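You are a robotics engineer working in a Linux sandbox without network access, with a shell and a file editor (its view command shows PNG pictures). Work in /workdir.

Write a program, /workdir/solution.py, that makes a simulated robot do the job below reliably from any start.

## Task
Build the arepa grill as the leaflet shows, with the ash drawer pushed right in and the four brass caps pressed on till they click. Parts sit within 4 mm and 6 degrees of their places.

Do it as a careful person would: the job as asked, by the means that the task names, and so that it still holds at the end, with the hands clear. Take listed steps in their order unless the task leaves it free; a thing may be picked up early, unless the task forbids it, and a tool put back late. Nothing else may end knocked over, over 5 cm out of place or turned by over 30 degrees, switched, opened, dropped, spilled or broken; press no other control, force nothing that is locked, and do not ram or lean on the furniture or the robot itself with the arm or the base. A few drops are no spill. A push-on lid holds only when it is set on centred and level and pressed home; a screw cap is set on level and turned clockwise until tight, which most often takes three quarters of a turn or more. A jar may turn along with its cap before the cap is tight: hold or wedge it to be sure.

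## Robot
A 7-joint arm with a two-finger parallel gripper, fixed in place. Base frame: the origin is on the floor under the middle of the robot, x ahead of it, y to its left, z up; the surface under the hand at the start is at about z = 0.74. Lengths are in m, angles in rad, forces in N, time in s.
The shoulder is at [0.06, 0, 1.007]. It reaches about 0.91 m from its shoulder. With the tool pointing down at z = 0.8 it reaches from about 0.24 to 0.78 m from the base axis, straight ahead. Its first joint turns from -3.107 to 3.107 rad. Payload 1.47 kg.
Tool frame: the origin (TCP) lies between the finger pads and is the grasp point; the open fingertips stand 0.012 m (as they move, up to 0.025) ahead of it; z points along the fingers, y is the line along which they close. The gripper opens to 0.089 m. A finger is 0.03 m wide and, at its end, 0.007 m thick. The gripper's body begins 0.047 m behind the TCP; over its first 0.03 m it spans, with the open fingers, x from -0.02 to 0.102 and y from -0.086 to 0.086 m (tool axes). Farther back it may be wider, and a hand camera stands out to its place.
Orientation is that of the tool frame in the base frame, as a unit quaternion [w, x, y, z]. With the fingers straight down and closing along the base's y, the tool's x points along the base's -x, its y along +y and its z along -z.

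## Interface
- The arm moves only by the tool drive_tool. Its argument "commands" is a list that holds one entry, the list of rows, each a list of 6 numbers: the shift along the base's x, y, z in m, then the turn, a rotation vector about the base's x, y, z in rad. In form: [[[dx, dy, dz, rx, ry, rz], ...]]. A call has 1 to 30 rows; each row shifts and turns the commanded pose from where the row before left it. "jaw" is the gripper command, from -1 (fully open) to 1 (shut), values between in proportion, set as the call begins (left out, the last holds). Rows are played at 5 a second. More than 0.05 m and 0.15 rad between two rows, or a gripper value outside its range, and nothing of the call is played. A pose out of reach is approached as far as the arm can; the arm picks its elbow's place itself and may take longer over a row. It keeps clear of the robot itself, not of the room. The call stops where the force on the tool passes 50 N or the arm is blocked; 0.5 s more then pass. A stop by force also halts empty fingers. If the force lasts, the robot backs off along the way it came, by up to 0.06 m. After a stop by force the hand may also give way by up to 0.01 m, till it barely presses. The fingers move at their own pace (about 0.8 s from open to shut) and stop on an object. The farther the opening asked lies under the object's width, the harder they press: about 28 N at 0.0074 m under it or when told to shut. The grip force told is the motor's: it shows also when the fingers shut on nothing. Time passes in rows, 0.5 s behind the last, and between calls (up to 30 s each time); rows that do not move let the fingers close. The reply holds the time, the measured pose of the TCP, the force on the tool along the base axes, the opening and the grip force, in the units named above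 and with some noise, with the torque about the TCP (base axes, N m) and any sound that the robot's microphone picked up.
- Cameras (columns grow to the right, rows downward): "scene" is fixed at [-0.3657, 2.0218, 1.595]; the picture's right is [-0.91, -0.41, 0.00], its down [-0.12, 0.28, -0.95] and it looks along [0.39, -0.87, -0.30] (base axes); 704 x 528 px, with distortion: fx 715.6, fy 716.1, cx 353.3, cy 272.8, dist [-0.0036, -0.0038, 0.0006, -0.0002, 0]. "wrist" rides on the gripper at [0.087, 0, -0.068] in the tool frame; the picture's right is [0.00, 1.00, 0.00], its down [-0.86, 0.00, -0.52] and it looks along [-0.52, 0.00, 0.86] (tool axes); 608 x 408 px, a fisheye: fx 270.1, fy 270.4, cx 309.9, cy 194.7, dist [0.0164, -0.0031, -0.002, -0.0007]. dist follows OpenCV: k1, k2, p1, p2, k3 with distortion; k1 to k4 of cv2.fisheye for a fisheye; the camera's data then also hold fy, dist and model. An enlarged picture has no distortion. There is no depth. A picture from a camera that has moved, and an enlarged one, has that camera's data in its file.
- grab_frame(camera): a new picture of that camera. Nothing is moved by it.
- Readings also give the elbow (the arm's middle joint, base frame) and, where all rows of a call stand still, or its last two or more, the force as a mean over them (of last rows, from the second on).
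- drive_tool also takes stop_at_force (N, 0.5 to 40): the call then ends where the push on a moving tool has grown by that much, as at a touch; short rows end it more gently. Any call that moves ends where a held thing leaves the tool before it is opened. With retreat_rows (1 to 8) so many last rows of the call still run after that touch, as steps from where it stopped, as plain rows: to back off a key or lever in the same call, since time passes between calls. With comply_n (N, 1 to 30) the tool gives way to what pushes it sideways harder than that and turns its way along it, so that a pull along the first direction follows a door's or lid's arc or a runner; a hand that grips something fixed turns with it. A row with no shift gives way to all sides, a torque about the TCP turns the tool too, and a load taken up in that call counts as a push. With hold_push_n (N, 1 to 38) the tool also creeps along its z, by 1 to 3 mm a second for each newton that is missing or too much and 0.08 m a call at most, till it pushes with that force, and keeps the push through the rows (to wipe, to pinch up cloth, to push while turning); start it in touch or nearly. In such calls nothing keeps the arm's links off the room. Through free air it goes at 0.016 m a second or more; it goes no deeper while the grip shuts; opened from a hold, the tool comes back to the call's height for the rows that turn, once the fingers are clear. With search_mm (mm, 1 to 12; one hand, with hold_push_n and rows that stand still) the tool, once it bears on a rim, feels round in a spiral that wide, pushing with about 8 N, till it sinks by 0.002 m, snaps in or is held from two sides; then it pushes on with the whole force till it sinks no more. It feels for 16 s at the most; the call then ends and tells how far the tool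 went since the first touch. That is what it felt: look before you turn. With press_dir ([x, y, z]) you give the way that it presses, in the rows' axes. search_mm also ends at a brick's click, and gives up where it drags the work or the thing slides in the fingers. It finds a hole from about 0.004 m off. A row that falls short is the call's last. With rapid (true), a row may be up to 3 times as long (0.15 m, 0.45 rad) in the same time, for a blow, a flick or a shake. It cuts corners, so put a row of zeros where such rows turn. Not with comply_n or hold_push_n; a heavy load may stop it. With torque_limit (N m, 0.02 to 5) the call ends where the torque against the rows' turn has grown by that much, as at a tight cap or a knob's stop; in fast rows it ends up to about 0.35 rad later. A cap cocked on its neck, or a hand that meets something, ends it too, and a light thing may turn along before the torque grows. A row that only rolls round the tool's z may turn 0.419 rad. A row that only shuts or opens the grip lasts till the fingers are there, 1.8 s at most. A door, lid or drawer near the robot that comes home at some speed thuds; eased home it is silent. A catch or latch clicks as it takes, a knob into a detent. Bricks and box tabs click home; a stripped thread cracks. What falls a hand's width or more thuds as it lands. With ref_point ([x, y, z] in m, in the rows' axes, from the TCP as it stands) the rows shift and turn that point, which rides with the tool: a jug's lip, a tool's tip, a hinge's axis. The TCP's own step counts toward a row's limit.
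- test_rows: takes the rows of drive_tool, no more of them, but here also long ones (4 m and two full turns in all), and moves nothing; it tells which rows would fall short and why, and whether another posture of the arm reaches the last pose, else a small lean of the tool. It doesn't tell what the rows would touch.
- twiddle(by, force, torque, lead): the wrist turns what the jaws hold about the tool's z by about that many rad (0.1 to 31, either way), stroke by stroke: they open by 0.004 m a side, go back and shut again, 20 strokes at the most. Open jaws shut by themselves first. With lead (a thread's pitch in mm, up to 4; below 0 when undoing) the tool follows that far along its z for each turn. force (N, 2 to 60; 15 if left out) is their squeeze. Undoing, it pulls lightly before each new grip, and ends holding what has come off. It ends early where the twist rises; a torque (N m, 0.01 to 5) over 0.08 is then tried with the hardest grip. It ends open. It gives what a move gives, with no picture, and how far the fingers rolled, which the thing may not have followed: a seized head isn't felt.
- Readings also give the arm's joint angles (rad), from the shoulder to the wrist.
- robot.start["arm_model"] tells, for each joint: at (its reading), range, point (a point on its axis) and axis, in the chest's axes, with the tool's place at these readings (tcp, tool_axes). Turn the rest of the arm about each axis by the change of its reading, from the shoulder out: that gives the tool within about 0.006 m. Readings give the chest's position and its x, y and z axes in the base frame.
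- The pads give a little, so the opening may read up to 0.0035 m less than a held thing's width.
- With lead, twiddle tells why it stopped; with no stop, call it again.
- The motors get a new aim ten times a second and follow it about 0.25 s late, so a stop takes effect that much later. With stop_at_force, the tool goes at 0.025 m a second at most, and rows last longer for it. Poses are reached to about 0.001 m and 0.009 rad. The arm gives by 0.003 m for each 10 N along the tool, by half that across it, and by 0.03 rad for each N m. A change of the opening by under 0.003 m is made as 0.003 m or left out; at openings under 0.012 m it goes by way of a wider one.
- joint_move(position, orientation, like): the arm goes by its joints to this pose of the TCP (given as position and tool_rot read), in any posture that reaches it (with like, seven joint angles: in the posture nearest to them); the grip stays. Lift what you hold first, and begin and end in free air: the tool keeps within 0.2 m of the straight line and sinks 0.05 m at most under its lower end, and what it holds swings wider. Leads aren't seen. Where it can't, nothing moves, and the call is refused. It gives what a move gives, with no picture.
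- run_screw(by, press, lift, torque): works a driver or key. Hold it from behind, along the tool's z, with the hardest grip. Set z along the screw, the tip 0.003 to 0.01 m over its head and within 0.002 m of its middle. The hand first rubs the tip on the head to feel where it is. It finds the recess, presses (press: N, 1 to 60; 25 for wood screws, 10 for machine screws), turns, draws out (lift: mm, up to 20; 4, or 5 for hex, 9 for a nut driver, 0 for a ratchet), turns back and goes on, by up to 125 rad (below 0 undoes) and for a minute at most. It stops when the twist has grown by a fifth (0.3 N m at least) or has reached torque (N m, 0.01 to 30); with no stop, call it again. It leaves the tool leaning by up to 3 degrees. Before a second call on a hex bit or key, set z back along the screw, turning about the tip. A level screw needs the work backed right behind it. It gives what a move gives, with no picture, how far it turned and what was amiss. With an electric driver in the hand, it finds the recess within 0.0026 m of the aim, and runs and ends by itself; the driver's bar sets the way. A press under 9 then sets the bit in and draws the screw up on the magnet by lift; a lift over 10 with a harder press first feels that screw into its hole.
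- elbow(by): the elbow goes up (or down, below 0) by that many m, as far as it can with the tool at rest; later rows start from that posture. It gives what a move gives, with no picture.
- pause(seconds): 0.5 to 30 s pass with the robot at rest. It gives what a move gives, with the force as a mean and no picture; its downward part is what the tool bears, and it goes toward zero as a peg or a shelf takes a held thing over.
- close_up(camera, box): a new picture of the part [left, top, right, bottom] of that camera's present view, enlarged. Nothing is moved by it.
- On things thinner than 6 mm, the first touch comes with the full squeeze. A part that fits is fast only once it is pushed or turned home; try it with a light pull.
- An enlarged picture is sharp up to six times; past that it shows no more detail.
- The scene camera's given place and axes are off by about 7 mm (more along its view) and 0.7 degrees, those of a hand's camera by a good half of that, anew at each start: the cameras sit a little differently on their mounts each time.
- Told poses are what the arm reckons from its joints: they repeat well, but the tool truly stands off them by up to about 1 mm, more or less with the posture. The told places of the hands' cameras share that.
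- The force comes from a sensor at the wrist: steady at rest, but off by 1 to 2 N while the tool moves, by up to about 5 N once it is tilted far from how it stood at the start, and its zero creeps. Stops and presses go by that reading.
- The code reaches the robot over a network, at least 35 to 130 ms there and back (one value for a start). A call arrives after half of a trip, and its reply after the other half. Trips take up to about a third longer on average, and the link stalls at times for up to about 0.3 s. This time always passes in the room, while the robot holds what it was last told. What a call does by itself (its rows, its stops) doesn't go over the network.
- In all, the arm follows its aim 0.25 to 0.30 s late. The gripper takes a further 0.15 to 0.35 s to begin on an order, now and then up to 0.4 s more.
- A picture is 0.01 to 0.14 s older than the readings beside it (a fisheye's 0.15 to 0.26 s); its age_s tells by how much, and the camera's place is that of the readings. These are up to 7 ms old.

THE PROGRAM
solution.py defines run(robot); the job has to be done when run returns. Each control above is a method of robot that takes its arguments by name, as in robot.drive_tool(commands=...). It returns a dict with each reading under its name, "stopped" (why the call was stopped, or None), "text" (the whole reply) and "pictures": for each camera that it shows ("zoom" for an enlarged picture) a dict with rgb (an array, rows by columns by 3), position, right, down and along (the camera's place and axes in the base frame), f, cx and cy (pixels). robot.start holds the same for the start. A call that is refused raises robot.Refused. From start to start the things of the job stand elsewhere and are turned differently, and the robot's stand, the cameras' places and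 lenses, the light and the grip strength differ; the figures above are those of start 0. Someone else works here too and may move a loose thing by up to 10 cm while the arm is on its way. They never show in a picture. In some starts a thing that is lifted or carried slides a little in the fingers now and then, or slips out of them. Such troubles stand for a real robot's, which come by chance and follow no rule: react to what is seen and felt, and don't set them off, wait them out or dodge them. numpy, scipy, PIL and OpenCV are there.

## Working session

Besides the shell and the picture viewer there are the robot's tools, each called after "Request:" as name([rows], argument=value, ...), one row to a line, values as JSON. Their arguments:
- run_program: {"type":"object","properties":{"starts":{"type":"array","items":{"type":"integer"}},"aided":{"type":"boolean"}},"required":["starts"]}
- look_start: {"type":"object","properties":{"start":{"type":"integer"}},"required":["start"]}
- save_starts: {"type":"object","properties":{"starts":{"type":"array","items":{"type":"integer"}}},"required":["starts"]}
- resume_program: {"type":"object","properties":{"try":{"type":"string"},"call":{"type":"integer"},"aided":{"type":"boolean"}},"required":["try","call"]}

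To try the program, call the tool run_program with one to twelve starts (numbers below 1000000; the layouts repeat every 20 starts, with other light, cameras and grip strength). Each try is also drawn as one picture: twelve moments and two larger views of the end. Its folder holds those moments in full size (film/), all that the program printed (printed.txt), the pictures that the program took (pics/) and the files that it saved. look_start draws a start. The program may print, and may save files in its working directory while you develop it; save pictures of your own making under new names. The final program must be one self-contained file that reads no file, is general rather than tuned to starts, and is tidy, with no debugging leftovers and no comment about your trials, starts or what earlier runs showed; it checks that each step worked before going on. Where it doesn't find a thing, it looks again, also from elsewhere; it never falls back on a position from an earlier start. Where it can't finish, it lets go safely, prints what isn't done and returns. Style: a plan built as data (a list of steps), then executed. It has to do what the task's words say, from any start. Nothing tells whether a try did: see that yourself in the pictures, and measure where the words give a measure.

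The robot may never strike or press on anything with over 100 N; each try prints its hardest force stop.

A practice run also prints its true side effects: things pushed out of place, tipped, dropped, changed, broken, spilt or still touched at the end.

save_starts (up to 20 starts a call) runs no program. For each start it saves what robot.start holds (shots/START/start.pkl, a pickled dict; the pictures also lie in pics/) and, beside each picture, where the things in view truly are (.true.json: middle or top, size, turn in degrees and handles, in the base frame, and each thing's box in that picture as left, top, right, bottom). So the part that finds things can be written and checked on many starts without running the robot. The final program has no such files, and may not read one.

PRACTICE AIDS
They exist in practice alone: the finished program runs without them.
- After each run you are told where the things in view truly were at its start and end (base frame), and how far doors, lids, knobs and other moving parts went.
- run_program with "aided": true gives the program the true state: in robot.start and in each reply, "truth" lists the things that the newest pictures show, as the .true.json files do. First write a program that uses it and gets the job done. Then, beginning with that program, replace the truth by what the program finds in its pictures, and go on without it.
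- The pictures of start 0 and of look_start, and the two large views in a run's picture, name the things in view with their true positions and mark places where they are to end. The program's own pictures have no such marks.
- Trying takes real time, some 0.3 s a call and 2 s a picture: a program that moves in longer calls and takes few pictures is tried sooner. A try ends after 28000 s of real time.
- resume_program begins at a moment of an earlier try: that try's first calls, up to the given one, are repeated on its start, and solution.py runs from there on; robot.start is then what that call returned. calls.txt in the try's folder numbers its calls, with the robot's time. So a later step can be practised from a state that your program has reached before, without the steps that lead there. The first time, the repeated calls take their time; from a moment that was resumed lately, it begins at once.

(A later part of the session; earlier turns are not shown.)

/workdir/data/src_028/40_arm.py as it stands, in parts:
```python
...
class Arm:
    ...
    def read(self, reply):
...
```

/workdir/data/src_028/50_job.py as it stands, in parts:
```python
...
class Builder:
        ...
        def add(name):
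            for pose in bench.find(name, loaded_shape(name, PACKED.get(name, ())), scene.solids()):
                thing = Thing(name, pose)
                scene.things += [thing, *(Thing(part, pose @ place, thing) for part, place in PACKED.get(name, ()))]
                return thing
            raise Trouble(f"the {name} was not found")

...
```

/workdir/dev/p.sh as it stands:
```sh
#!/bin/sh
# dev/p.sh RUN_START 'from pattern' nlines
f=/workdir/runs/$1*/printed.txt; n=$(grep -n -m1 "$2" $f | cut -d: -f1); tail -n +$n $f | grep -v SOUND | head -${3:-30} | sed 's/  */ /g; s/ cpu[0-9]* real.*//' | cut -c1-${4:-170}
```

```bash
cd /workdir && sed -n 371,740p src/50_job.py
```

```text
    def put_down(self, pose, carrier=None):
        """Lowers the held part into its packing, or else to a pose or till it bears on something, and lets go."""
        self.travel(self.holding(shift(z=40 * MM) @ pose))
        if carrier:
            self.check_hold(self.close_up(self.held))
            self.arm.settle(self.holding(shift(z=25 * MM) @ pose))
        self.arm.feel(self.holding(shift(z=-4 * MM) @ pose), 4)
        self.check_grip()
        if carrier and self.held.pose[2, 3] > pose[2, 3] + 8 * MM:
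            raise Trouble(f"the {self.held.name} did not go into the {carrier.name}")
        self.let_go(carrier)

    def square_up(self):
        """Stands a panel that is held by its faces on the bench, lets it settle between the fingers, and grips it anew."""
        arm, scene, part, grip = self.arm, self.scene, self.held, self.held_by
        others, kept_free = scene.solids(without=[part]), working_area([self.base.pose])[1] | (scene.to_edge < 85 * MM)
        for spot in free_spots(scene, part, np.eye(4), kept_free):
            tool, anew = self.holding(spot), spot @ grip.pose
            if all(handy(pose) and usable(scene, grip.opening, pose, others, 0.14) for pose in (tool, anew)):
                arm.move(self.raised(arm.aim, 0.26), pace=0.5)
                self.travel(shift(z=0.14) @ tool)
                arm.move(shift(z=60 * MM) @ tool, pace=0.5)
                arm.feel(shift(z=-12 * MM) @ tool, 4)
                arm.grip(9 * MM)
                arm.feel(anew, 4)
                arm.grip(0)
                part.pose = spot
                self.check_grip()
                return arm.move(shift(z=30 * MM) @ arm.aim, pace=0.3)

    def shift_part(self, part, move):
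        """Moves a part to a spot on the bench, and sees how it has come to lie."""
        turned_over, self.seat = part.name in PANELS or part.pose[2, :3] @ move.release[2, :3] < np.cos(30 * DEG), None
        self.take(part, move.grip)
        self.put_down(move.release, self.scene.named("rack")[0] if racked(part, move.spot) else None)
        part.pose = move.spot
        if turned_over or not self.inspect(part):
            self.astray = True
            self.recover()

    def shove(self, part):
        """Moves a part that cannot be gripped to where there is more room, and sees how it has come to lie."""
        arm, (start, way) = self.arm, next(shoves(self.scene, part), (None, None))
        self.scene.caution = max(self.scene.caution - 1 / 3, 0)
        if start is None:
            raise Trouble(f"there is no grip for the {part.name}")
        self.part, self.taken_from, self.seat, self.astray = part, part.pose, None, True
        self.travel(start @ BACK_OFF, 0.0)
        self.reach_in(start)
        if lies_flat(part):
            arm.feel(shift(z=-14 * MM) @ start, 4, stride=1.5 * MM)
            rows = [STILL] * 3 + [np.r_[way, 0, 0, 0] / 20] * 20
            arm.drive(rows, hold_push_n=18, press_dir=[0, 0, -1])
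            arm.aim = arm.pose
        else:
            arm.feel(shift(*way) @ arm.aim, 15 if part.name in PANELS else 8)
        part.pose = shift(*arm.pose[:2, 3] - start[:2, 3]) @ part.pose
        arm.move(shift(*-3 * MM * unit(way)) @ arm.aim @ BACK_OFF, pace=0.4)
        self.recover()
        moved = np.linalg.norm(part.middle() - apply(self.taken_from, part.shape.middle))
        part.failed_shoves = [] if moved > 8 * MM else [*part.failed_shoves, way]

    def resting_place(self, part):
        """Where to let go of a held part: where it lay, or, if it does not stand by itself there, in a free spot."""
        if not self.taken_off and part.name not in PANELS:
            return self.taken_from
        spots = free_spots(self.scene, part, RESTS[part.name][-1], working_area([self.base.pose])[1])
        moves = moves_to(self.scene, part, part.pose, spots, self.present_grip())
        return next((move.release for move in moves), self.taken_from)

    def recover(self):
        """Puts down a part that is of no use as it is held, and looks for one that has gone astray."""
        part, grip = self.part, self.held_by
        if self.lost_hold:
            part.hand_over(None)
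            self.astray = True
            self.arm.grip(grip.opening)
        elif self.held:
            part.failed_grips[id(grip)] += 2
            if self.seat is None or part.failed_grips[id(grip)] > (4 if part.name in PANELS else 2):
                self.astray = True
                self.put_down(self.resting_place(part))
            elif part.name in PANELS and grip.width < 4 * MM:
                self.square_up()
        if self.astray:
            self.hunt(part, [self.taken_from] + ([] if self.seat is None else [self.base.pose @ self.seat]))
            self.astray = False

    # ----------------------------------------------------------------------------------- the base

    def clear_way(self, route):
        """Moves loose parts out of the way of the base, of the drawer, and of the hand."""
        swept, beside = working_area(route)
        for part in self.scene.named("grate", "cap"):
            if part.carrier is None and (self.scene.cover([part]) & (swept | beside if part.name == "cap" else swept)).any():
                move = first_move(self.scene, part, swept | beside, lambda spot: True)
                if not move:
                    self.shove(part)
                    raise Trouble(f"the {part.name} could not be lifted out of the way")
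                self.shift_part(part, move)

    def drag(self, sense, leg):
        """Draws the base along a leg of its route, as far as one grip allows."""
        arm, base, scene = self.arm, self.base, self.scene
        others, way = scene.solids(without=scene.group(base)), unit(leg[-1][:3, 3] - leg[0][:3, 3])

        def merit(grip):
            tools = [pose @ grip.pose for pose in leg]
            free = list(itertools.takewhile(lambda tool: usable(scene, grip.opening, tool, others, 0), tools))
            lever = 0 if sense else np.cross(way, tools[0][:3, 3] - leg[0][:3, 3])[2]
            roll = max(abs(wrist_roll(tool)) for tool in tools)
            return len(free) - 20 * abs(lever) - 0.1 * roll - 10 * base.failed_grips[id(grip)], grip, free

        options = [merit(grip) for grip in rib_grips(sense) if usable(scene, grip.opening, base.pose @ grip.entry, scene.solids(), 0)]
        _, grip, tools = max(options, key=lambda option: option[0], default=(0, None, []))
        if len(tools) < 3:
            raise Trouble("the base cannot be gripped")
        self.travel(base.pose @ grip.entry @ BACK_OFF, grip.opening)
        if not self.sight(base, self.close_up(base), UNDERFOOT):
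            return
        self.reach_in(base.pose @ grip.entry)
        if not sense:
            self.pinch(grip)
            tools.append(shift(*7 * MM * unit(tools[-1][:3, 3] - tools[-3][:3, 3])) @ tools[-1])
        try:
            pressed = [shift(z=-2 * MM * abs(sense)) @ tool for tool in tools]
            arm.feel(pressed[0], 35)
            for first in range(1, len(pressed), 5):
                some = pressed[first:first + 5]
                rows = [step_between(*pair) / 2 for pair in zip([arm.aim, *some], some) for _ in range(2)]
                if not arm.drive(rows, stop_at_force=35) or sense and abs(arm.torque[2]) < 0.15:
                    break
            else:
                arm.drive([STILL] * 3)
        finally:
            moved = arm.pose @ inv(grip.pose)
            base.pose = flat(*moved[:2, 3], scene.height, yaw_of(moved))
            if sense:
                arm.feel(arm.aim @ inv(grip.pose) @ grip.entry, 15)
            self.open_and_leave(grip)
        distance, angle = apart(base.pose, leg[0])
        if distance < 6 * MM and angle < 2 * DEG:
            base.failed_grips[id(grip)] += 1
            raise Trouble("the base did not follow")

    def place_base(self):
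        """Brings the base to where the arm can work all round it, and clears the drawer's lane."""
        for number in range(1, 13):
            self.look_round_base()
            legs = base_route(self.scene, reluctance=0.5 * number)
            self.clear_way([self.base.pose, *(pose for _, leg in legs for pose in leg)])
            if not legs:
                return
            self.drag(*legs[0])
        raise Trouble("the base could not be brought into place")

    def clear_lane(self):
        self.look_round_base()
        self.clear_way([self.base.pose])

    # ---------------------------------------------------------------------------- fitting a part

    def at(self, seat, out=0.0, height=0.0):
        """The tool's pose that holds the part so far out of, and above, its seat."""
        return self.holding(self.base.pose @ shift(y=-out, z=height) @ seat)

    def short_of(self, seat):
        """How far the part still is from its seat, along the base's axes."""
        return (inv(self.base.pose) @ self.part.pose)[:3, 3] - seat[:3, 3]

    def line_up(self, seat, out, height):
        """Carries the held part to a pose off its seat, and sights it and the grill there."""
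        part, base = self.held, self.base
        self.travel(pulled_in(self.at(seat, out, height)))
        around = np.vstack([apply(base.pose @ seat, part.shape.corners), part.corners()])
        view = self.arm.look_at(np.vstack([around + side for side in box(25, 25, 0) * MM]))
        self.check_hold(view)
        if not self.sight(base, view, UNDERFOOT, pivot=shift(*seat[:3, 3])):
            self.locate(base)
            raise Trouble("the base is not where it was")

    def lower_in(self, seat):
        """Lowers the held part into its seat, and lets go once it is felt to be there."""
        arm, part, mouth = self.arm, self.held, KINDS[self.held.name].mouth
        self.line_up(seat, 0, mouth + berth(part))
        arm.settle(pulled_in(self.at(seat, height=mouth + berth(part) - 10 * MM)))
        easing = ((10 * MM, 4 * MM), (-10 * MM, 2 * MM)) if part.name in PANELS else ()
        if all(arm.feel(self.at(seat, height=mouth + above), 4, stride) for above, stride in easing):
            arm.feel(self.at(seat, height=-6 * MM), 10, stride=4 * MM)
        self.check_grip()
        short = self.short_of(seat)[2]
        if short > KINDS[part.name].play:
            arm.feel(shift(z=max(mouth - short, 0) + 15 * MM) @ arm.aim, 30)
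            raise Trouble(f"the {part.name} did not go down")
        self.let_go(self.base)
        self.check_place()

    def slide_in(self, seat):
        """Sets the drawer down before the grill, and runs it in between the rails."""
        arm = self.arm
        self.line_up(seat, DRAWER_RUN + 10 * MM, 100 * MM)
        arm.lift_elbow()
        arm.move(self.at(seat, DRAWER_RUN + 10 * MM, 30 * MM), pace=0.7)
        arm.settle(self.at(seat, DRAWER_RUN, 15 * MM))
        arm.feel(self.at(seat, DRAWER_RUN, 1 * MM), 4)
        arm.feel(self.at(seat, 6 * MM, 1 * MM), 10)
        self.check_grip()
        if -self.short_of(seat)[1] > KINDS["drawer"].play:
            arm.feel(self.at(seat, DRAWER_RUN + 10 * MM, 2 * MM), 30)
            raise Trouble("the drawer did not go in")
        self.let_go(self.base)

    def push(self, contact, way, run, force, done):
        """Pushes with shut fingers, from so far before the pose where they should meet resistance, deeper and
        deeper till done holds for how far before it they are; tells whether it came to that."""
        arm, start = self.arm, shift(*-run * way) @ contact
        if apart(arm.aim, start @ BACK_OFF)[0] > 60 * MM:
            self.travel(start @ BACK_OFF, 0.0)
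        arm.move(start @ BACK_OFF, opening=0.0, pace=0.5)
        arm.move(start, pace=0.4)
        for depth in 10 * MM, 20 * MM, 32 * MM:
            arm.feel(shift(*depth * way) @ contact, force, stride=2 * MM)
            home = done((contact[:3, 3] - arm.pose[:3, 3]) @ way)
            if home:
                break
        arm.move(start, start @ BACK_OFF, pace=0.4)
        return home

    def push_drawer(self):
        run = 25 * MM - self.short_of(self.seat)[1]
        if not self.push(self.base.pose @ self.seat @ DRAWER_PUSH, self.base.pose[:3, 1], run, 10, lambda short: short < 4 * MM):
            self.look_again("did not go right in")
        self.check_place()

    def press_cap(self):
        contact = hand(apply(self.base.pose @ self.seat, [0, 0, CAP_TOP * MM + fingertip(0)]), heading(self.arm.aim))
        if not self.push(contact, np.array([0, 0, -1.0]), 12 * MM, 40, lambda short: "snap" in self.arm.sounds):
            self.look_again("did not click")

    def look_again(self, fault):
        """Reports a fault of the part that is being fitted, and sees to it that the part is looked for."""
        self.astray = True
        self.locate(self.base)
        raise Trouble(f"the {self.part.name} {fault}")

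    def spares(self, name):
        """The parts of that name that are still to be fitted: one that is being dealt with, then the nearest."""
        return sorted((part for part in self.scene.named(name) if part not in self.fitted),
                      key=lambda part: (part is not self.part, np.linalg.norm(part.pose[:2, 3] - SHOULDER[:2])))

    def fetch(self, name, goals):
        """Takes a spare part with a grip that also serves at one of the goals; lays it more handily first, if need be."""
        scene, choices, kept_free = self.scene, KINDS[name].grips, working_area([self.base.pose])[1]
        bend = STRAINED if name in (*PANELS, "drawer") else WELL_BENT
        for _ in range(5):
            for part in self.spares(name):
                choice = choose_grip(scene, part, choices, goals, bend=bend)
                if choice:
                    self.seat = inv(self.base.pose) @ choice[1]
                    self.take(part, choice[0])
                    if apart(part.local, inv(choice[0].pose))[1] > 3 * DEG:
                        choice = choose_grip(scene, part, self.present_grip(), goals, bend=bend)
                        self.seat = choice and inv(self.base.pose) @ choice[1]
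                        if not choice:
                            raise Trouble(f"the {name} hangs askew")
                    return
                move = first_move(scene, part, kept_free, lambda spot: choose_grip(scene, part, choices, goals, spot, bend))
                if move:
                    self.shift_part(part, move)
                    break
            else:
                loose = [part for part in self.spares(name) if part.carrier is None]
                if not loose:
                    break
                self.shove(loose[0])
        raise Trouble(f"there is no grip for the {name}")

    def check_place(self):
        """Checks by sight that the part sits in its seat."""
        part = self.part
        part.carrier, part.local = self.base, self.seat
        if self.arm.opening < self.held_by.width:
            self.arm.grip(self.held_by.opening)
        self.arm.settle(self.standpoint(part, self.arm.aim))
        if not self.sight_part(part) or not lies_in(part.local, self.seat):
            self.look_again("is not seen in its place")
        part.local = self.seat

    def mount(self, name, seat, way, finish):
        """Brings a part to its seat in the given way, unless it has been found there after trouble, and finishes it."""
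        seats, found_in = [seat @ turn(z=angle * DEG) for angle in KINDS[name].turns], []
        if not self.held and self.part in self.spares(name):
            pose = inv(self.base.pose) @ self.part.pose
            found_in = [seat for seat in seats if lies_in(pose, seat) or name == "drawer" and between_rails(pose)]
        if found_in:
            self.seat = found_in[0]
        else:
            if not self.held:
                self.fetch(name, [self.base.pose @ seat for seat in seats])
            way(self, self.seat)
        if finish:
            finish(self)
        self.part.carrier, self.part.local = self.base, self.seat
        self.fitted.append(self.part)

    def withdraw(self):
        self.locate(self.base)

    def give_up(self):
        """Puts back what is held, and takes the hand out of the way."""
        with suppress(Trouble, self.arm.robot.Refused):
            if self.held and not self.lost_hold:
                self.put_down(self.taken_from, self.taken_off)
        with suppress(Trouble, self.arm.robot.Refused):
            self.arm.grip(min(self.arm.opening + 20 * MM, FULL_OPENING))
            self.arm.move(self.raised(self.arm.aim, 0.25), pace=0.5)

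    def attempt(self, step):
        """Carries out a step, and tries again after trouble till the same one keeps coming up; tells whether it was done."""
        troubles, self.scene.caution = Counter(), 1.0
        while max(troubles.values(), default=0) < 5 and troubles.total() < 15:
            try:
                self.recover()
                step.action(self, *step.arguments)
                return True
            except (Trouble, self.arm.robot.Refused) as trouble:
                print(f"{step.title}: {trouble}")
                troubles[str(trouble)] += 1
        return False


Step = namedtuple("Step", "title action arguments", defaults=[()])
POST_FOOT = SOCKET_TOP - TENON
CORNERS = [(x, y) for y in (SOCKET_Y, -SOCKET_Y) for x in (-SOCKET_X, SOCKET_X)]


def mounting(name, places, way, finish=None):
    """The steps that fit a part in each of the places."""
    return [Step(f"{name} {number} of {len(places)}", Builder.mount, (name, part_pose(*place), way, finish))
            for number, place in enumerate(places, 1)]


PLAN = [
    Step("unfolding the arm", Builder.unfold),
    Step("finding the parts", Builder.survey),
    Step("base", Builder.place_base),
    *mounting("post", [(x, y, POST_FOOT) for x, y in CORNERS], Builder.lower_in),
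    *mounting("side panel", [(0, y, SOCKET_TOP) for y in (SOCKET_Y, -SOCKET_Y)], Builder.lower_in),
    *mounting("end panel", [(x, 0, SOCKET_TOP, 90) for x in (-SOCKET_X, SOCKET_X)], Builder.lower_in),
    Step("clearing the drawer's lane", Builder.clear_lane),
    *mounting("drawer", [(0, STOP_Y - 2.5 - DRAWER_BACK, PLATE_TOP)], Builder.slide_in, Builder.push_drawer),
    *mounting("grate", [(0, 0, SOCKET_TOP + LEDGE_TOP)], Builder.lower_in),
    *mounting("bar", [(x, 0, SOCKET_TOP + NOTCH_FLOOR + 5) for x in NOTCHES], Builder.lower_in),
    *mounting("cap", [(x, y, POST_FOOT + POST_TOP) for x, y in CORNERS], Builder.lower_in, Builder.press_cap),
    Step("withdrawing", Builder.withdraw),
]


def run(robot):
    builder = Builder(robot)
    for number, step in enumerate(PLAN):
        if not builder.attempt(step):
            builder.give_up()
            print("Not done:", ", ".join(step.title for step in PLAN[number:]))
            return
```

```bash
cd /workdir && dev/p.sh 028_start173 '== drawer' 26 190; echo ------; dev/p.sh 028_start175 '== bar 2' 14 190; echo -----; dev/p.sh 028_start175 '== bar 4' 30 190; echo ------; dev/p.sh 028_start177 '== drawer' 22 190; for s in 172 173 174 175 176 177 178 179 180 181 182 183; do echo -n "$s: "; grep -c "snap" runs/028_start$s/printed.txt; done | tr '\n' ' '; grep SOUND runs/028_start172/printed.txt | tail -5 | cut -c1-200
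```

```text
== drawer 1 of 1 c380 t780
 shift drawer tilt 0 to [530 -610 740] tilt 0 drop 0 lean 48>48 cpu100
 take drawer [777.3 -490.7 739.7] cost 3.8 lean 48 w 3 stretch 0.635 roll 32
 s87 c383 drawer sup 0.77/544 d[0.3 0.6 0.8][0.0 0.0 0.1]
 c390 t809 at [480.7 -569.3 773.0] F[0.1 0.4 -0.2] w3.2 touch 
 let go at [546.7 -207.8 1.6] F[0.1 0.4 -0.2] w3.2
 unfold c392
 s88 c397 drawer sup 0.86/504 d[1.8 -1.1 0.0][0.0 0.0 -0.3]
 take drawer [531.8 -611.1 739.7] cost 0.6 lean 18 w 30 stretch 0.576 roll -138
 s89 c401 drawer sup 0.72/534 d[0.4 1.4 0.6][0.0 0.0 0.0]
 s90 c408 drawer (held) sup 0.63>0.63>0.61>0.63/211 d[-1.1 -0.6 1.7][-0.1 0.3 0.2]
 s91 c408 base sup 0.71>0.71/203 d[0.2 2.1 0.0][0.0 0.0 0.0]
 c409 t856 at [341.6 -97.4 883.3] F[-0.7 0.9 -2.1] w30.0 None OUT OF REACH
 new keys {'out of reach, approached as far as the arm can': 'row 1'}
 elbow c408 1.8s [-74 -56 48 165 62 63 94] > [-69 -52 44 166 58 59 96]
 c410 t858 at [340.0 -96.7 824.2] F[-0.4 0.6 -2.6] w30.0 None OUT OF REACH
drawer 1 of 1: a pose is out of reach
== drawer 1 of 1 c410 t858
 unfold c410
 s92 c415 drawer (held) sup 0.72>0.74>0.73>0.73/218 d[1.2 0.2 0.6][0.1 -0.3 0.0]
 s93 c415 base sup 0.70>0.70/203 d[-0.0 -0.7 0.0][0.0 0.0 -0.1]
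 let go at [0.4 -21.3 13.0] F[-1.5 2.7 -2.4] w30.0
 c426 t899 at [469.0 -60.3 779.9] F[-1.2 0.5 0.8] w0.0 touch 
 push short 1.4 F[-1.2 0.5 0.8] 
 s94 c429 drawer sup 0.74/217 d[0.2 -1.7 0.5][0.0 0.0 0.1]
== grate 1 of 1 c429 t904
------
== bar 2 of 6 c396 t790
 take bar [525.4 -317.5 764.4] cost 0.0 lean 0 w 10 stretch 0.488 roll 56
 s94 c398 bar sup 0.73/187 d[1.2 -0.5 0.0][0.0 0.0 -0.0]
 c400 t800 at [526.2 -318.9 785.1] F[0.0 -0.1 0.0] w17.9 touch 
bar 2 of 6: the fingers met something
== bar 2 of 6 c401 t802
 take bar [526.6 -317.9 764.4] cost 0.0 lean 0 w 10 stretch 0.489 roll -124
 s95 c404 bar sup 0.80/187 d[0.3 0.1 0.0][0.0 0.0 0.0]
 s96 c410 bar (held) sup 0.62>0.61>0.46>0.59/112 d[0.6 -0.1 -0.3][0.0 0.2 -0.1]
 s97 c410 base sup 0.58>0.58/1154 d[0.0 0.0 0.0][0.0 0.0 0.0]
 let go at [-45.2 2.9 123.5] F[-1.5 -1.6 8.5] w9.5
 s98 c417 bar sup 0.72/190 d[-0.1 1.2 0.2][0.0 0.0 -0.2]
== bar 3 of 6 c417 t835
 take bar [553.4 -317.5 764.4] cost 0.0 lean 0 w 10 stretch 0.511 roll 57
-----
== bar 4 of 6 c433 t864
 take bar [581.4 -317.5 764.4] cost 0.0 lean 0 w 10 stretch 0.535 roll 59
 s103 c435 bar sup 0.77/199 d[-0.2 -0.3 0.1][0.0 0.0 -0.0]
 c441 t879 at [579.1 -195.3 830.0] F[-0.2 -0.1 -0.1] w0.0 stopped in row 7: the held thing left the tool; the commanded pose is now the measured one 
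bar 4 of 6: the arm was stopped on its way
 HUNT bar c442 t881 from [579 -195 810]
 views 3: 0.45 [575 55 126] t0 | 0.35 [555 -253 18] t0 | 0.31 [554 -239 22] t12
 views 6: 0.40 [551 -254 18] t0
== bar 4 of 6 c455 t905
 take bar [553.4 -253.1 757.0] cost 3.3 lean 20 w 10 stretch 0.536 roll 47
 s104 c458 bar sup 0.36>0.34/247 d[-2.7 -2.9 0.7][-0.0 0.0 1.4]
 c462 t922 at [551.9 -259.4 792.4] F[-0.8 -0.3 0.6] w29.6 touch 
bar 4 of 6: the fingers met something
 HUNT bar c463 t924 from [551 -256 758]
 views 3: 0.42 [569 66 123] t0 | 0.32* [552 -256 18] t0 | 0.28 [557 -252 26] t9
 views 6: 0.42 [552 -251 25] t11 | 0.40 [551 -253 18] t0
== bar 4 of 6 c476 t948
 take bar [555.0 -252.4 765.5] cost 0.6 lean 28 w 10 stretch 0.410 roll 59
 s105 c479 bar sup 0.71>0.62/185 d[-4.7 0.8 -1.7][-0.0 0.0 -0.0]
 s106 c485 bar (held) sup 0.80/121 d[-0.2 0.1 2.1][-0.0 0.3 -0.1]
 s107 c485 base sup 0.57>0.57/1107 d[-0.4 -0.1 0.0][0.0 0.0 0.0]
 let go at [15.0 2.0 122.7] F[-1.6 -1.5 8.5] w9.9
 s108 c490 bar sup 0.68>0.65/180 d[0.9 0.9 0.3][0.0 0.0 -0.1]
== bar 5 of 6 c490 t978
 take bar [609.4 -317.5 764.4] cost 0.0 lean 0 w 10 stretch 0.559 roll 60
 s109 c492 bar sup 0.77/197 d[0.2 -0.3 0.1][0.0 0.0 0.1]
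 s110 c497 bar (held) sup 0.64>0.63>0.62>0.51/114 d[1.1 0.0 0.2][-0.0 -0.4 0.1]
 s111 c497 base sup 0.61>0.61/1055 d[0.2 0.1 0.0][0.0 0.0 -0.0]
 c499 t999 at [565.6 33.5 882.9] F[-0.7 -0.7 0.7] w9.5 touch 
 let go at [45.1 1.1 122.8] F[-0.7 -0.7 0.7] w9.5
------
== drawer 1 of 1 c281 t558
 take drawer [691.0 -388.0 740.0] cost 0.6 lean 18 w 30 stretch 0.558 roll 130
 s66 c285 drawer sup 0.72/507 d[-0.0 0.0 0.4][0.0 0.0 0.0]
drawer 1 of 1: the fingers did not close on the part
 HUNT drawer c292 t582 from [691 -388 750]
 unfold c295
 views 3: 0.65 [655 -469 9] t0 | 0.58 [688 -462 9] t0 | 0.42* [569 -17 24] t1
 views 6: 0.60 [655 -472 10] t0
== drawer 1 of 1 c307 t614
 take drawer [654.9 -471.6 740.3] cost 0.6 lean 18 w 30 stretch 0.590 roll 123
 s67 c310 drawer sup 0.74/509 d[-0.3 2.3 0.2][-0.0 -0.0 0.0]
 s68 c318 drawer (held) sup 0.65>0.68>0.65>0.65/212 d[0.2 -0.6 0.5][-0.2 0.0 -0.3]
 s69 c318 base sup 0.71>0.71/193 d[0.8 -0.2 0.0][0.0 0.0 -0.0]
 let go at [-0.4 -21.9 12.6] F[-0.2 -0.6 -2.2] w30.0
 c329 t667 at [529.7 -113.3 780.9] F[-1.4 -2.3 0.6] w0.0 touch 
 push short 0.3 F[-1.4 -2.3 0.6] 
 s70 c332 drawer sup 0.71>0.71/163 d[0.3 -0.8 0.9][0.0 0.0 -0.1]
== grate 1 of 1 c332 t671
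 take grate [470.4 472.0 740.0] cost 0.0 lean 0 w 11 stretch 0.550 roll -42
 s71 c336 grate sup 0.88/501 d[-0.3 0.3 0.6][0.0 0.0 -0.0]
 s72 c342 grate (held) sup 0.82/455 d[0.4 0.3 1.1][-0.0 0.0 -0.0]
 s73 c342 base sup 0.58>0.58/678 d[-0.6 0.6 0.0][0.0 0.0 0.1]
172: 13 173: 13 174: 13 175: 13 176: 13 177: 13 178: 13 179: 13 180: 13 181: 13 182: 13 183: 13     c431 SOUND ['heard: snap']
    c454 SOUND ['heard: snap']
    c475 SOUND ['heard: snap']
    c498 SOUND ['heard: snap']
```

```bash
cd /workdir && cat dev/spy.py; cat src/*.py | awk '{l=length($0); if(l>120)a++; if(l>130)b++; if(l>140)c++} END{print a,b,c}'
```

```text
# ---- development only: logging
import pickle as _pk, time as _time
_T0=_time.time()
_S={'step':0,'n':0,'robot':None,'fits':[],'calls':0,'clock':0,'truth':None}
def _f(a,k=1000,d=1): return '['+' '.join(f'{x*k:.{d}f}' for x in a)+']'
_read0=Arm.read
def _read(self,reply):
    _read0(self,reply); _S['clock']=reply.get('clock',0)
    extra={k:v for k,v in reply.items() if 'sound' in k or 'heard' in k}
    if reply.get('stopped') or extra or 'out of reach' in reply['text']:
        print(f"    c{_S['calls']} t{_S['clock']:.0f} at {_f(reply['position'])} F{_f(self.force,1)} w{self.opening*1000:.1f} {'touch' if 'as much as was asked' in (reply.get('stopped') or '') else reply.get('stopped')} {extra or ''}",'OUT OF REACH' if 'out of reach' in reply['text'] else '')
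    new={k for k in set(reply)-_S.setdefault('keys',set(reply)) if not k.startswith(('stopped in','mean','joints all'))}
    if new: print('    new keys',{k:reply[k] for k in new if k!='pictures'}); _S['keys']|=new
Arm.read=_read
class _Robot:
    def __init__(s,r): s._r=r; s.start=r.start; s.Refused=r.Refused
    def __getattr__(s,n):
        f=getattr(s._r,n)
        def g(**k):
            _S['calls']+=1; r=f(**k)
            if 'truth' in r: _S['truth']=r['truth']
            for w in ('click','thud','crack','heard','sound'):
                if w in r['text'].lower(): print(f"    c{_S['calls']} SOUND",[l for l in r['text'].splitlines() if w in l.lower()]); break
            open('texts.txt','a').write(f"--{_S['calls']} {n} { {a:b for a,b in k.items() if a!='commands'} }\n{r['text']}\n")
            return r
        return g
_sight0=Builder.sight
def _sight(self,thing,view,spread,pivot=None,**k):
    before=thing.pose; rs=[]
    global fit
    f0=fit
    def f1(*a,**kk):
        r=f0(*a,**kk); rs.append(r); return r
    fit=f1
    try: ok=_sight0(self,thing,view,spread,pivot,**k)
    finally: fit=f0
    r=min(rs,key=lambda r:np.abs(r.pose-thing.pose).sum()) if ok else max(rs,key=lambda r:r.support)
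    P=np.eye(4) if pivot is None else pivot
    d=step_between(np.eye(4),inv(before@P)@r.pose@P); _S['n']+=1
    tr=''
    if _S['truth']:
        c=apply(r.pose,thing.shape.middle); key={'side panel':'notched','end panel':'ledged'}.get(thing.name,thing.name)
        ts=[t for t in _S['truth'] if key in t['name']]
        if ts:
            t=min(ts,key=lambda t:np.linalg.norm(c-t['centre'])); tr=f" vs truth {_f(c-t['centre'])} yaw {wrap(yaw_of(r.pose)/DEG-t['yaw'],90):.1f} tilt {t['tilt']}"
            if thing is self.held: tr+=f" slid {_f(self.arm.pose[:3,:3].T@(t['centre']-apply(self.arm.pose@inv(self.held_by.pose),thing.shape.middle)))}"
    print(f"  s{_S['n']} c{_S['calls']} {thing.name}{' (held)' if thing is self.held else ''} sup {'>'.join('%.2f'%x.support for x in rs)}/{r.samples}{'' if ok else ' UNSEEN'} d{_f(d[:3])}{_f(d[3:],1/DEG)}{tr}")
    _pk.dump(dict(name=thing.name,rgb=cv2.imencode('.jpg',view.rgb,[1,97])[1],focal=view.focal,centre=view.centre,fisheye=view.fisheye,pose=view.pose,told=view.told,tool=self.arm.pose,opening=self.arm.opening,
        before=before,after=r.pose,spread=spread,pivot=pivot,group=[(t.name,inv(thing.pose)@t.pose) for t in self.scene.group(thing)],
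        others=[(t.name,t.pose) for t in self.scene.things if t not in self.scene.group(thing)]),open(f"s{_S['n']:03d}.pkl",'wb'))
    return ok
Builder.sight=_sight
def _wrap(cls,name,show):
    f=getattr(cls,name)
    def g(self,*a,**k):
        show(self,*a); return f(self,*a,**k)
    setattr(cls,name,g)
_wrap(Builder,'take',lambda s,p,g:print(f"  take {p.name} {_f(p.pose[:3,3])} cost {g.cost:.1f} lean {180-tilt_of(p.pose@g.entry)/DEG:.0f} w {g.width*1e3:.0f} stretch {stretch(p.pose@g.entry):.3f} roll {wrist_roll(p.pose@g.entry)/DEG:.0f}"))
_sw0=Builder.sight_swing
def _sw(s):
    try: _sw0(s)
    finally: print(f"  swing: tilt {tilt_of(s.held.pose)/DEG:.0f} tool lean {180-tilt_of(s.arm.pose)/DEG:.0f} w{s.arm.opening*1000:.1f}")
Builder.sight_swing=_sw
_wrap(Builder,'square_up',lambda s:print(f"  square up c{_S['calls']}"))
_wrap(Builder,'shove',lambda s,p:print(f"  shove {p.name} c{_S['calls']} caution {s.scene.caution:.2f}"))
_wrap(Builder,'drag',lambda s,k,r:print(f"  drag {k} {len(r)} from {_f(r[0][:2,3])} {yaw_of(r[0])/DEG:.0f} to {_f(r[-1][:2,3])} {yaw_of(r[-1])/DEG:.0f}"))
_wrap(Builder,'let_go',lambda s,*a:print(f"  let go at {_f((inv(s.base.pose)@s.held.pose)[:3,3])} F{_f(s.arm.force,1)} w{s.arm.opening*1000:.1f}"))
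_push0=Builder.push
def _push(self,c,w,r,f,done):
    def d(s): print(f"  push short {s*1000:.1f} F{_f(self.arm.force,1)} {self.arm.sounds}"); return done(s)
    return _push0(self,c,w,r,f,d)
Builder.push=_push
_wrap(Builder,'place_base',lambda s:print(f"  height {s.scene.height:.4f} mount {_f(s.arm.mount_error[:3,3])}"))
def _dump(b,**more):
    T=b.scene.things
    _pk.dump(dict(height=b.scene.height,err=b.arm.mount_error,things=[(t.name,t.pose,None if t.carrier is None else 'arm' if t.carrier is b.arm else T.index(t.carrier)) for t in T],
        fitted=[T.index(t) for t in b.fitted],step=_S['step'],edge=b.scene.to_edge.astype(np.float16),clutter=b.scene.to_clutter.astype(np.float16),
        held=b.held and (T.index(b.held),tuple(b.held_by),b.taken_from,b.seat),part=b.part in T and T.index(b.part),**more),open(f"state_{_S['calls']:04d}.pkl",'wb'))
def _keep(b,v):
    return dict(rgb=cv2.imencode('.jpg',v.rgb,[1,97])[1],focal=v.focal,centre=v.centre,fisheye=v.fisheye,pose=v.pose,told=v.told,tool=b.arm.pose,opening=b.arm.opening,truth=_S['truth'])
_hunt0=Builder.hunt
def _hunt(b,part,guesses=()):
    _dump(b); T=b.scene.things; P=part.pose; call=_S['calls']; print(f"  HUNT {part.name} c{call} t{_S['clock']:.0f} from {_f(part.middle(),d=0)}")
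    things=[(t.name,t.pose,T.index(t.carrier) if t.carrier in T else None) for t in T if t is not part]; vs=[]; log=[]
    f0,f2,v0=Finder.fit_fallen,Finder.fit_in_place,b.arm.view
    def logged(f,k):
        def g(self,*a):
            r=f(self,*a); log.append((len(vs),Fit(r[1],r[0],k))); return r
        return g
    def v1(p):
        v=v0(p); vs.append(_keep(b,v)); return v
    Finder.fit_fallen,Finder.fit_in_place,b.arm.view=logged(f0,''),logged(f2,'*'),v1; found=None
    try: _hunt0(b,part,guesses); found=part.pose
    finally:
        Finder.fit_fallen,Finder.fit_in_place=f0,f2; del b.arm.view; true=None
        for n in sorted({n for n,_ in log}):
            rs=sorted((r for m,r in log if m==n),key=lambda r:-r.support); rs=[r for i,r in enumerate(rs) if all(apart(r.pose,q.pose)[0]>.006 or r.pose[:3,2]@q.pose[:3,2]<.9 for q in rs[:i])][:3]
            print(f"    views {n}:",' | '.join(f"{r.support:.2f}{r.samples} {_f(apply(r.pose,part.shape.middle)-[0,0,b.scene.height],d=0)} t{tilt_of(r.pose)/DEG:.0f}" for r in rs))
        key={'side panel':'notched','end panel':'ledged'}.get(part.name,part.name); ts=[t for v in vs for t in v['truth'] or [] if key in t['name']]
        if ts and found is not None:
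            true=min(ts[::-1],key=lambda t:np.linalg.norm(part.middle()-t['centre'])); print(f"    vs truth {_f(part.middle()-true['centre'])} tilt {true['tilt']}")
        _pk.dump(dict(views=vs[:12],name=part.name,pose=P,true=true,found=found,guesses=list(guesses),height=b.scene.height,things=things,edge=b.scene.to_edge.astype(np.float16),clutter=b.scene.to_clutter.astype(np.float16)),open(f'fall{call:04d}.pkl','wb'))
Builder.hunt=_hunt
_wrap(Builder,'shift_part',lambda s,p,m:print(f"  shift {p.name} tilt {tilt_of(p.pose)/DEG:.0f} to {_f(m.spot[:3,3],d=0)} tilt {tilt_of(m.spot)/DEG:.0f} drop {(m.release-m.spot)[2,3]*1e3:.0f} lean {180-tilt_of(p.pose@m.grip.pose)/DEG:.0f}>{180-tilt_of(m.release@m.grip.pose)/DEG:.0f} cpu{_time.process_time():.0f}"))
def _titled(step):
    def g(b,*a):
        print(f"== {step.title} c{_S['calls']} t{_S['clock']:.0f} cpu{_time.process_time():.0f} real{_time.time()-_T0:.0f} rss{__import__('resource').getrusage(0).ru_maxrss>>10}")
        _S['step']=_TITLES.index(step.title); _dump(b)
        return getattr(b,step.action.__name__)(*a)
    return step._replace(action=g)
_TITLES=[s.title for s in PLAN]
_el0=Arm.lift_elbow
_rd1=Arm.read
def _rd(self,r): _rd1(self,r); _S['J']=np.array(r['joint angles'])
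Arm.read=_rd
def _el(self):
    c,t,J=_S['calls'],_S['clock'],_S['J']; _el0(self)
    if _S['calls']>c: print(f"  elbow c{c} {_S['clock']-t:.1f}s {_f(J,1/DEG,0)} > {_f(_S['J'],1/DEG,0)}")
Arm.lift_elbow=_el
_wrap(Builder,'unfold',lambda s:print(f"  unfold c{_S['calls']}"))
PLAN=[_titled(s) for s in PLAN]
_run0=run
def run(robot):
    _run0(_Robot(robot)); print(" "*2600+f"END c{_S['calls']} t{_S['clock']:.0f} cpu{_time.process_time():.0f} real{_time.time()-_T0:.0f} rss{__import__('resource').getrusage(0).ru_maxrss>>10}")
45 7 1
```

```bash
cd /workdir && cat src/*.py > /tmp/all.py && python - <<'E'
import ast,re,collections
s=open('/tmp/all.py').read(); t=ast.parse(s)
names=collections.Counter(re.findall(r'[A-Za-z_]\w*',s))
defs=set()
for n in ast.walk(t):
    if isinstance(n,(ast.FunctionDef,ast.ClassDef)): defs.add(n.name)
    if isinstance(n,ast.Name) and isinstance(n.ctx,ast.Store): defs.add(n.id)
    if isinstance(n,ast.Attribute) and isinstance(n.ctx,ast.Store): defs.add(n.attr)
    if isinstance(n,ast.alias): defs.add((n.asname or n.name).split('.')[0])
    if isinstance(n,ast.arg): defs.add(n.arg)
print('once:',[d for d in defs if names[d]<2])
# unused locals
for f in ast.walk(t):
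    if isinstance(f,ast.FunctionDef):
        st={n.id for n in ast.walk(f) if isinstance(n,ast.Name) and isinstance(n.ctx,ast.Store)}|{a.arg for a in f.args.args}
        ld={n.id for n in ast.walk(f) if isinstance(n,ast.Name) and isinstance(n.ctx,ast.Load)}
        u=st-ld-{'_','self'}
        if u: print(f.name,u)
at={n.attr for n in ast.walk(t) if isinstance(n,ast.Attribute) and isinstance(n.ctx,ast.Store)}-{n.attr for n in ast.walk(t) if isinstance(n,ast.Attribute) and isinstance(n.ctx,ast.Load)}
print('attrs never read',at)
print('no doc:',[n.name for n in ast.walk(t) if isinstance(n,(ast.FunctionDef,ast.ClassDef)) and not ast.get_docstring(n) and n.end_lineno-n.lineno>5 and n.name!='__init__'])
E
grep -n '.\{121,\}' src/*.py | cut -c1-200
```

```text
once: []
top_and_clutter {'count'}
attrs never read {'edge', 'force', 'fraction'}
no doc: ['run', 'merits', 'read', 'caps_near']
src/10_geom.py:131:        self.planes, self.edges, self.sides, self.creases, self.plain = map(np.array, (planes, edges, sides, creases, plain))
src/10_geom.py:173:        chosen = np.flatnonzero(((facing[:, 0] != facing[:, 1]) | (facing.all(axis=1) & self.creases)) & (self.plain | fillers))
src/20_models.py:16:    rail = np.vstack([box((RAIL_X - 3.6, RAIL_X + 3.6), (-70, 62), (PLATE_TOP, 20)), box((82, 83), (-87, -70), (PLATE_TOP, 20))])
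src/20_models.py:41:    walls = [box(74.8, (DRAWER_FRONT + 0.2, DRAWER_FRONT + 2.8), wall), box(74.8, (DRAWER_BACK - 2.8, DRAWER_BACK - 0.2), wall),
src/20_models.py:64:    sockets = [apply(flat(RACK_SOCKETS, y, 0, k * 90 * DEG), box(14, (8.3, 14), (10, 32.5))) for y in POST_ROW for k in range(4)]
src/20_models.py:121:    links = np.vstack([box(16, (inner + 4, inner + 19), (tip - 54, tip - 42)), box(17, (10, 54 + 0.7 * inner), (-55, -44))])
src/37_search.py:37:        self.seen = view.shows(pixels) & ~grown(hidden_by(self, view.hand), 2 * CELL) & (values_at(scene.to_clutter, places) > 0)
src/37_search.py:42:        orange = np.where(masks("rack", "holder"), np.interp(redness, [0.4, 0.7], [-1, 0.5]), np.interp(redness, [0.2, 0.5], [-1, 1]))
src/37_search.py:47:        lines = cv2.Canny(*(np.rint(1000 * part).astype(np.int16) for part in (slope.real, slope.imag)), 20, 35, L2gradient=True)
src/37_search.py:53:            marks += [self.marks(trace.pixels + run * trace.tangent, np.angle(trace.tangent @ [1, 1j])) for run in range(-4, 5, 2)]
src/37_search.py:161:            batches = [seeds, reversed_seeds, *(np.vstack(seeds + blur * self.free * self.scale * step) for step in steps)]
src/37_search.py:196:        turns = np.minimum(2.5 * MM / np.sqrt(spans.sum() - spans), 16 * DEG) * [1, self.name != "bar", self.name != "cap"]
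src/37_search.py:217:            near = [place for place in places if np.linalg.norm(apply(find.pose - place[0].pose, self.shape.middle)) < 30 * MM]
src/40_arm.py:68:    return np.vstack([apply(tool, points), SHOULDER + wrist_of(tool) + WRIST]), np.r_[needed, np.full(len(WRIST), 8 * MM)]
src/40_arm.py:73:    return (tools[..., 2, 2] < -np.cos(62 * DEG)) & (np.abs(tools[..., 2, 1]) < np.sin(askew)) & (wrist_bend(tools) > bend)
src/40_arm.py:133:            count = int(max(np.linalg.norm(rest[:3]) / 0.048, (abs(swing) + np.linalg.norm(rest[3:])) / 0.145) / pace) + 1
src/45_scene.py:80:        return (np.minimum(self.gaps(points, solids), np.maximum(aside, over)) - needed * (0.3 + 0.7 * self.caution)).min()
src/45_scene.py:136:    return [Grip(7 + number / 8 + abs(point[0]) / 20, pose, pose, width * MM, opening * MM) for number, pose in enumerate(poses)]
src/45_scene.py:172:    walls = [((0, DRAWER_BACK - 1.3), 0, 1.0), ((0, DRAWER_FRONT + 1.3), 0, 1.0), ((73.5, 14), 90, 0.8), ((-73.5, 14), 90, 0.8)]
src/45_scene.py:203:                 + lying_grips(RESTS["post"][0], [(0, 0, z) for z in (72, 95, 52, 35)], HALVES, QUARTERS, (7, -1.5), 22),
src/45_scene.py:212:                + lying_grips(RESTS["bar"][0], [(0, y, 0) for y in (0, 25, -25, 45, -45)], [90], HALVES, [4.5], 9.8, 35),
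src/45_scene.py:221:            + [grip for rest in RESTS["cap"][1:] for grip in lying_grips(rest, [(0, 0, 6)], HALVES, TWELFTHS, [4.5], 28)])}
src/45_scene.py:250:    """The best grip that serves where the part is and, with the wrist so much bent, at one of the goals; and that goal."""
src/45_scene.py:312:    slots = [scene.named("rack")[0].pose @ place for name, place in PACKED["rack"] if name == part.name and name in PANELS]
src/45_scene.py:313:    return [slot for slot in slots if all(apart(slot, other.pose)[0] > 30 * MM for other in scene.named(*PANELS) if other is not part)]
src/45_scene.py:329:        edges = (shift(), turn(x=-angle)), (shift(z=PANEL_TOP * MM), turn(x=angle)), (shift(end), turn(z=-angle)), (shift(-end), turn(z=angle))
src/45_scene.py:338:        choice = choose_grip(scene, part, choices, releases(part, spot), start, STRAINED if racked(part, spot) else WELL_BENT)
src/45_scene.py:362:    """Where the shut fingers can begin to move a part toward a yaw: on top of a panel that lies flat, else behind the part."""
src/45_scene.py:369:        places = [apply(along, [apply(inv(along), skin)[:, 0].min() - 22 * MM, 0, z]) for z in (low + 3 * MM, middle[2])]
src/45_scene.py:395:        return [tool for tool in pushing_poses(part, skin, yaw) if handy(tool) and usable(scene, 0, tool, scene.solids(), 0)]
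src/45_scene.py:469:    The route keeps off what is fixed, and keeps the feet on the bench. Caps and the grate are gone round where that is cheap. The base
src/45_scene.py:511:                steps = np.pad(np.column_stack([places[cells], np.unwrap(angles[cells])]), ((2, 2), (0, 0)), mode="edge")
src/50_job.py:19:IN_HAND = spreads([1.2, 0.7, 1.5, 0.7, 0.6, 0.7], [1.2, 0.7, 9, 0.7, 0.6, 0.7], [4, 0.7, 4, 1, 3, 1], [9, 0.7, 9, 1, 9, 1])
src/50_job.py:60:        """Poses by which a small held part goes round other things, among which it would be hard to get at if it fell."""
src/50_job.py:68:        return [shift(*corner - (tool @ grasp)[:2, 3], low - tool[2, 3]) @ tool for corner, tool in zip(corners[1:], tools)]
src/50_job.py:74:        poses = np.array([pulled_in(pose) for pose in arm.poses_through([*self.detour(goal), goal], 0.6 if held else 0.9)])
src/50_job.py:100:        """Rises well clear of the bench, bit by bit if a joint is at its end, and gives the arm its plainest posture."""
src/50_job.py:121:        return [self.vantage(middle @ shift(*offset), 0.24) for offset in ((0, 0.11), (-0.1 if out > 0.6 else 0.1, 0), (0, -0.11))]
src/50_job.py:385:        """Stands a panel that is held by its faces on the bench, lets it settle between the fingers, and grips it anew."""
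src/50_job.py:466:            if part.carrier is None and (self.scene.cover([part]) & (swept | beside if part.name == "cap" else swept)).any():
src/50_job.py:485:        options = [merit(grip) for grip in rib_grips(sense) if usable(scene, grip.opening, base.pose @ grip.entry, scene.solids(), 0)]
src/50_job.py:602:        if not self.push(self.base.pose @ self.seat @ DRAWER_PUSH, self.base.pose[:3, 1], run, 10, lambda short: short < 4 * MM):
src/50_job.py:623:        """Takes a spare part with a grip that also serves at one of the goals; lays it more handily first, if need be."""
src/50_job.py:638:                move = first_move(scene, part, kept_free, lambda spot: choose_grip(scene, part, choices, goals, spot, bend))
src/50_job.py:690:        """Carries out a step, and tries again after trouble till the same one keeps coming up; tells whether it was done."""
```

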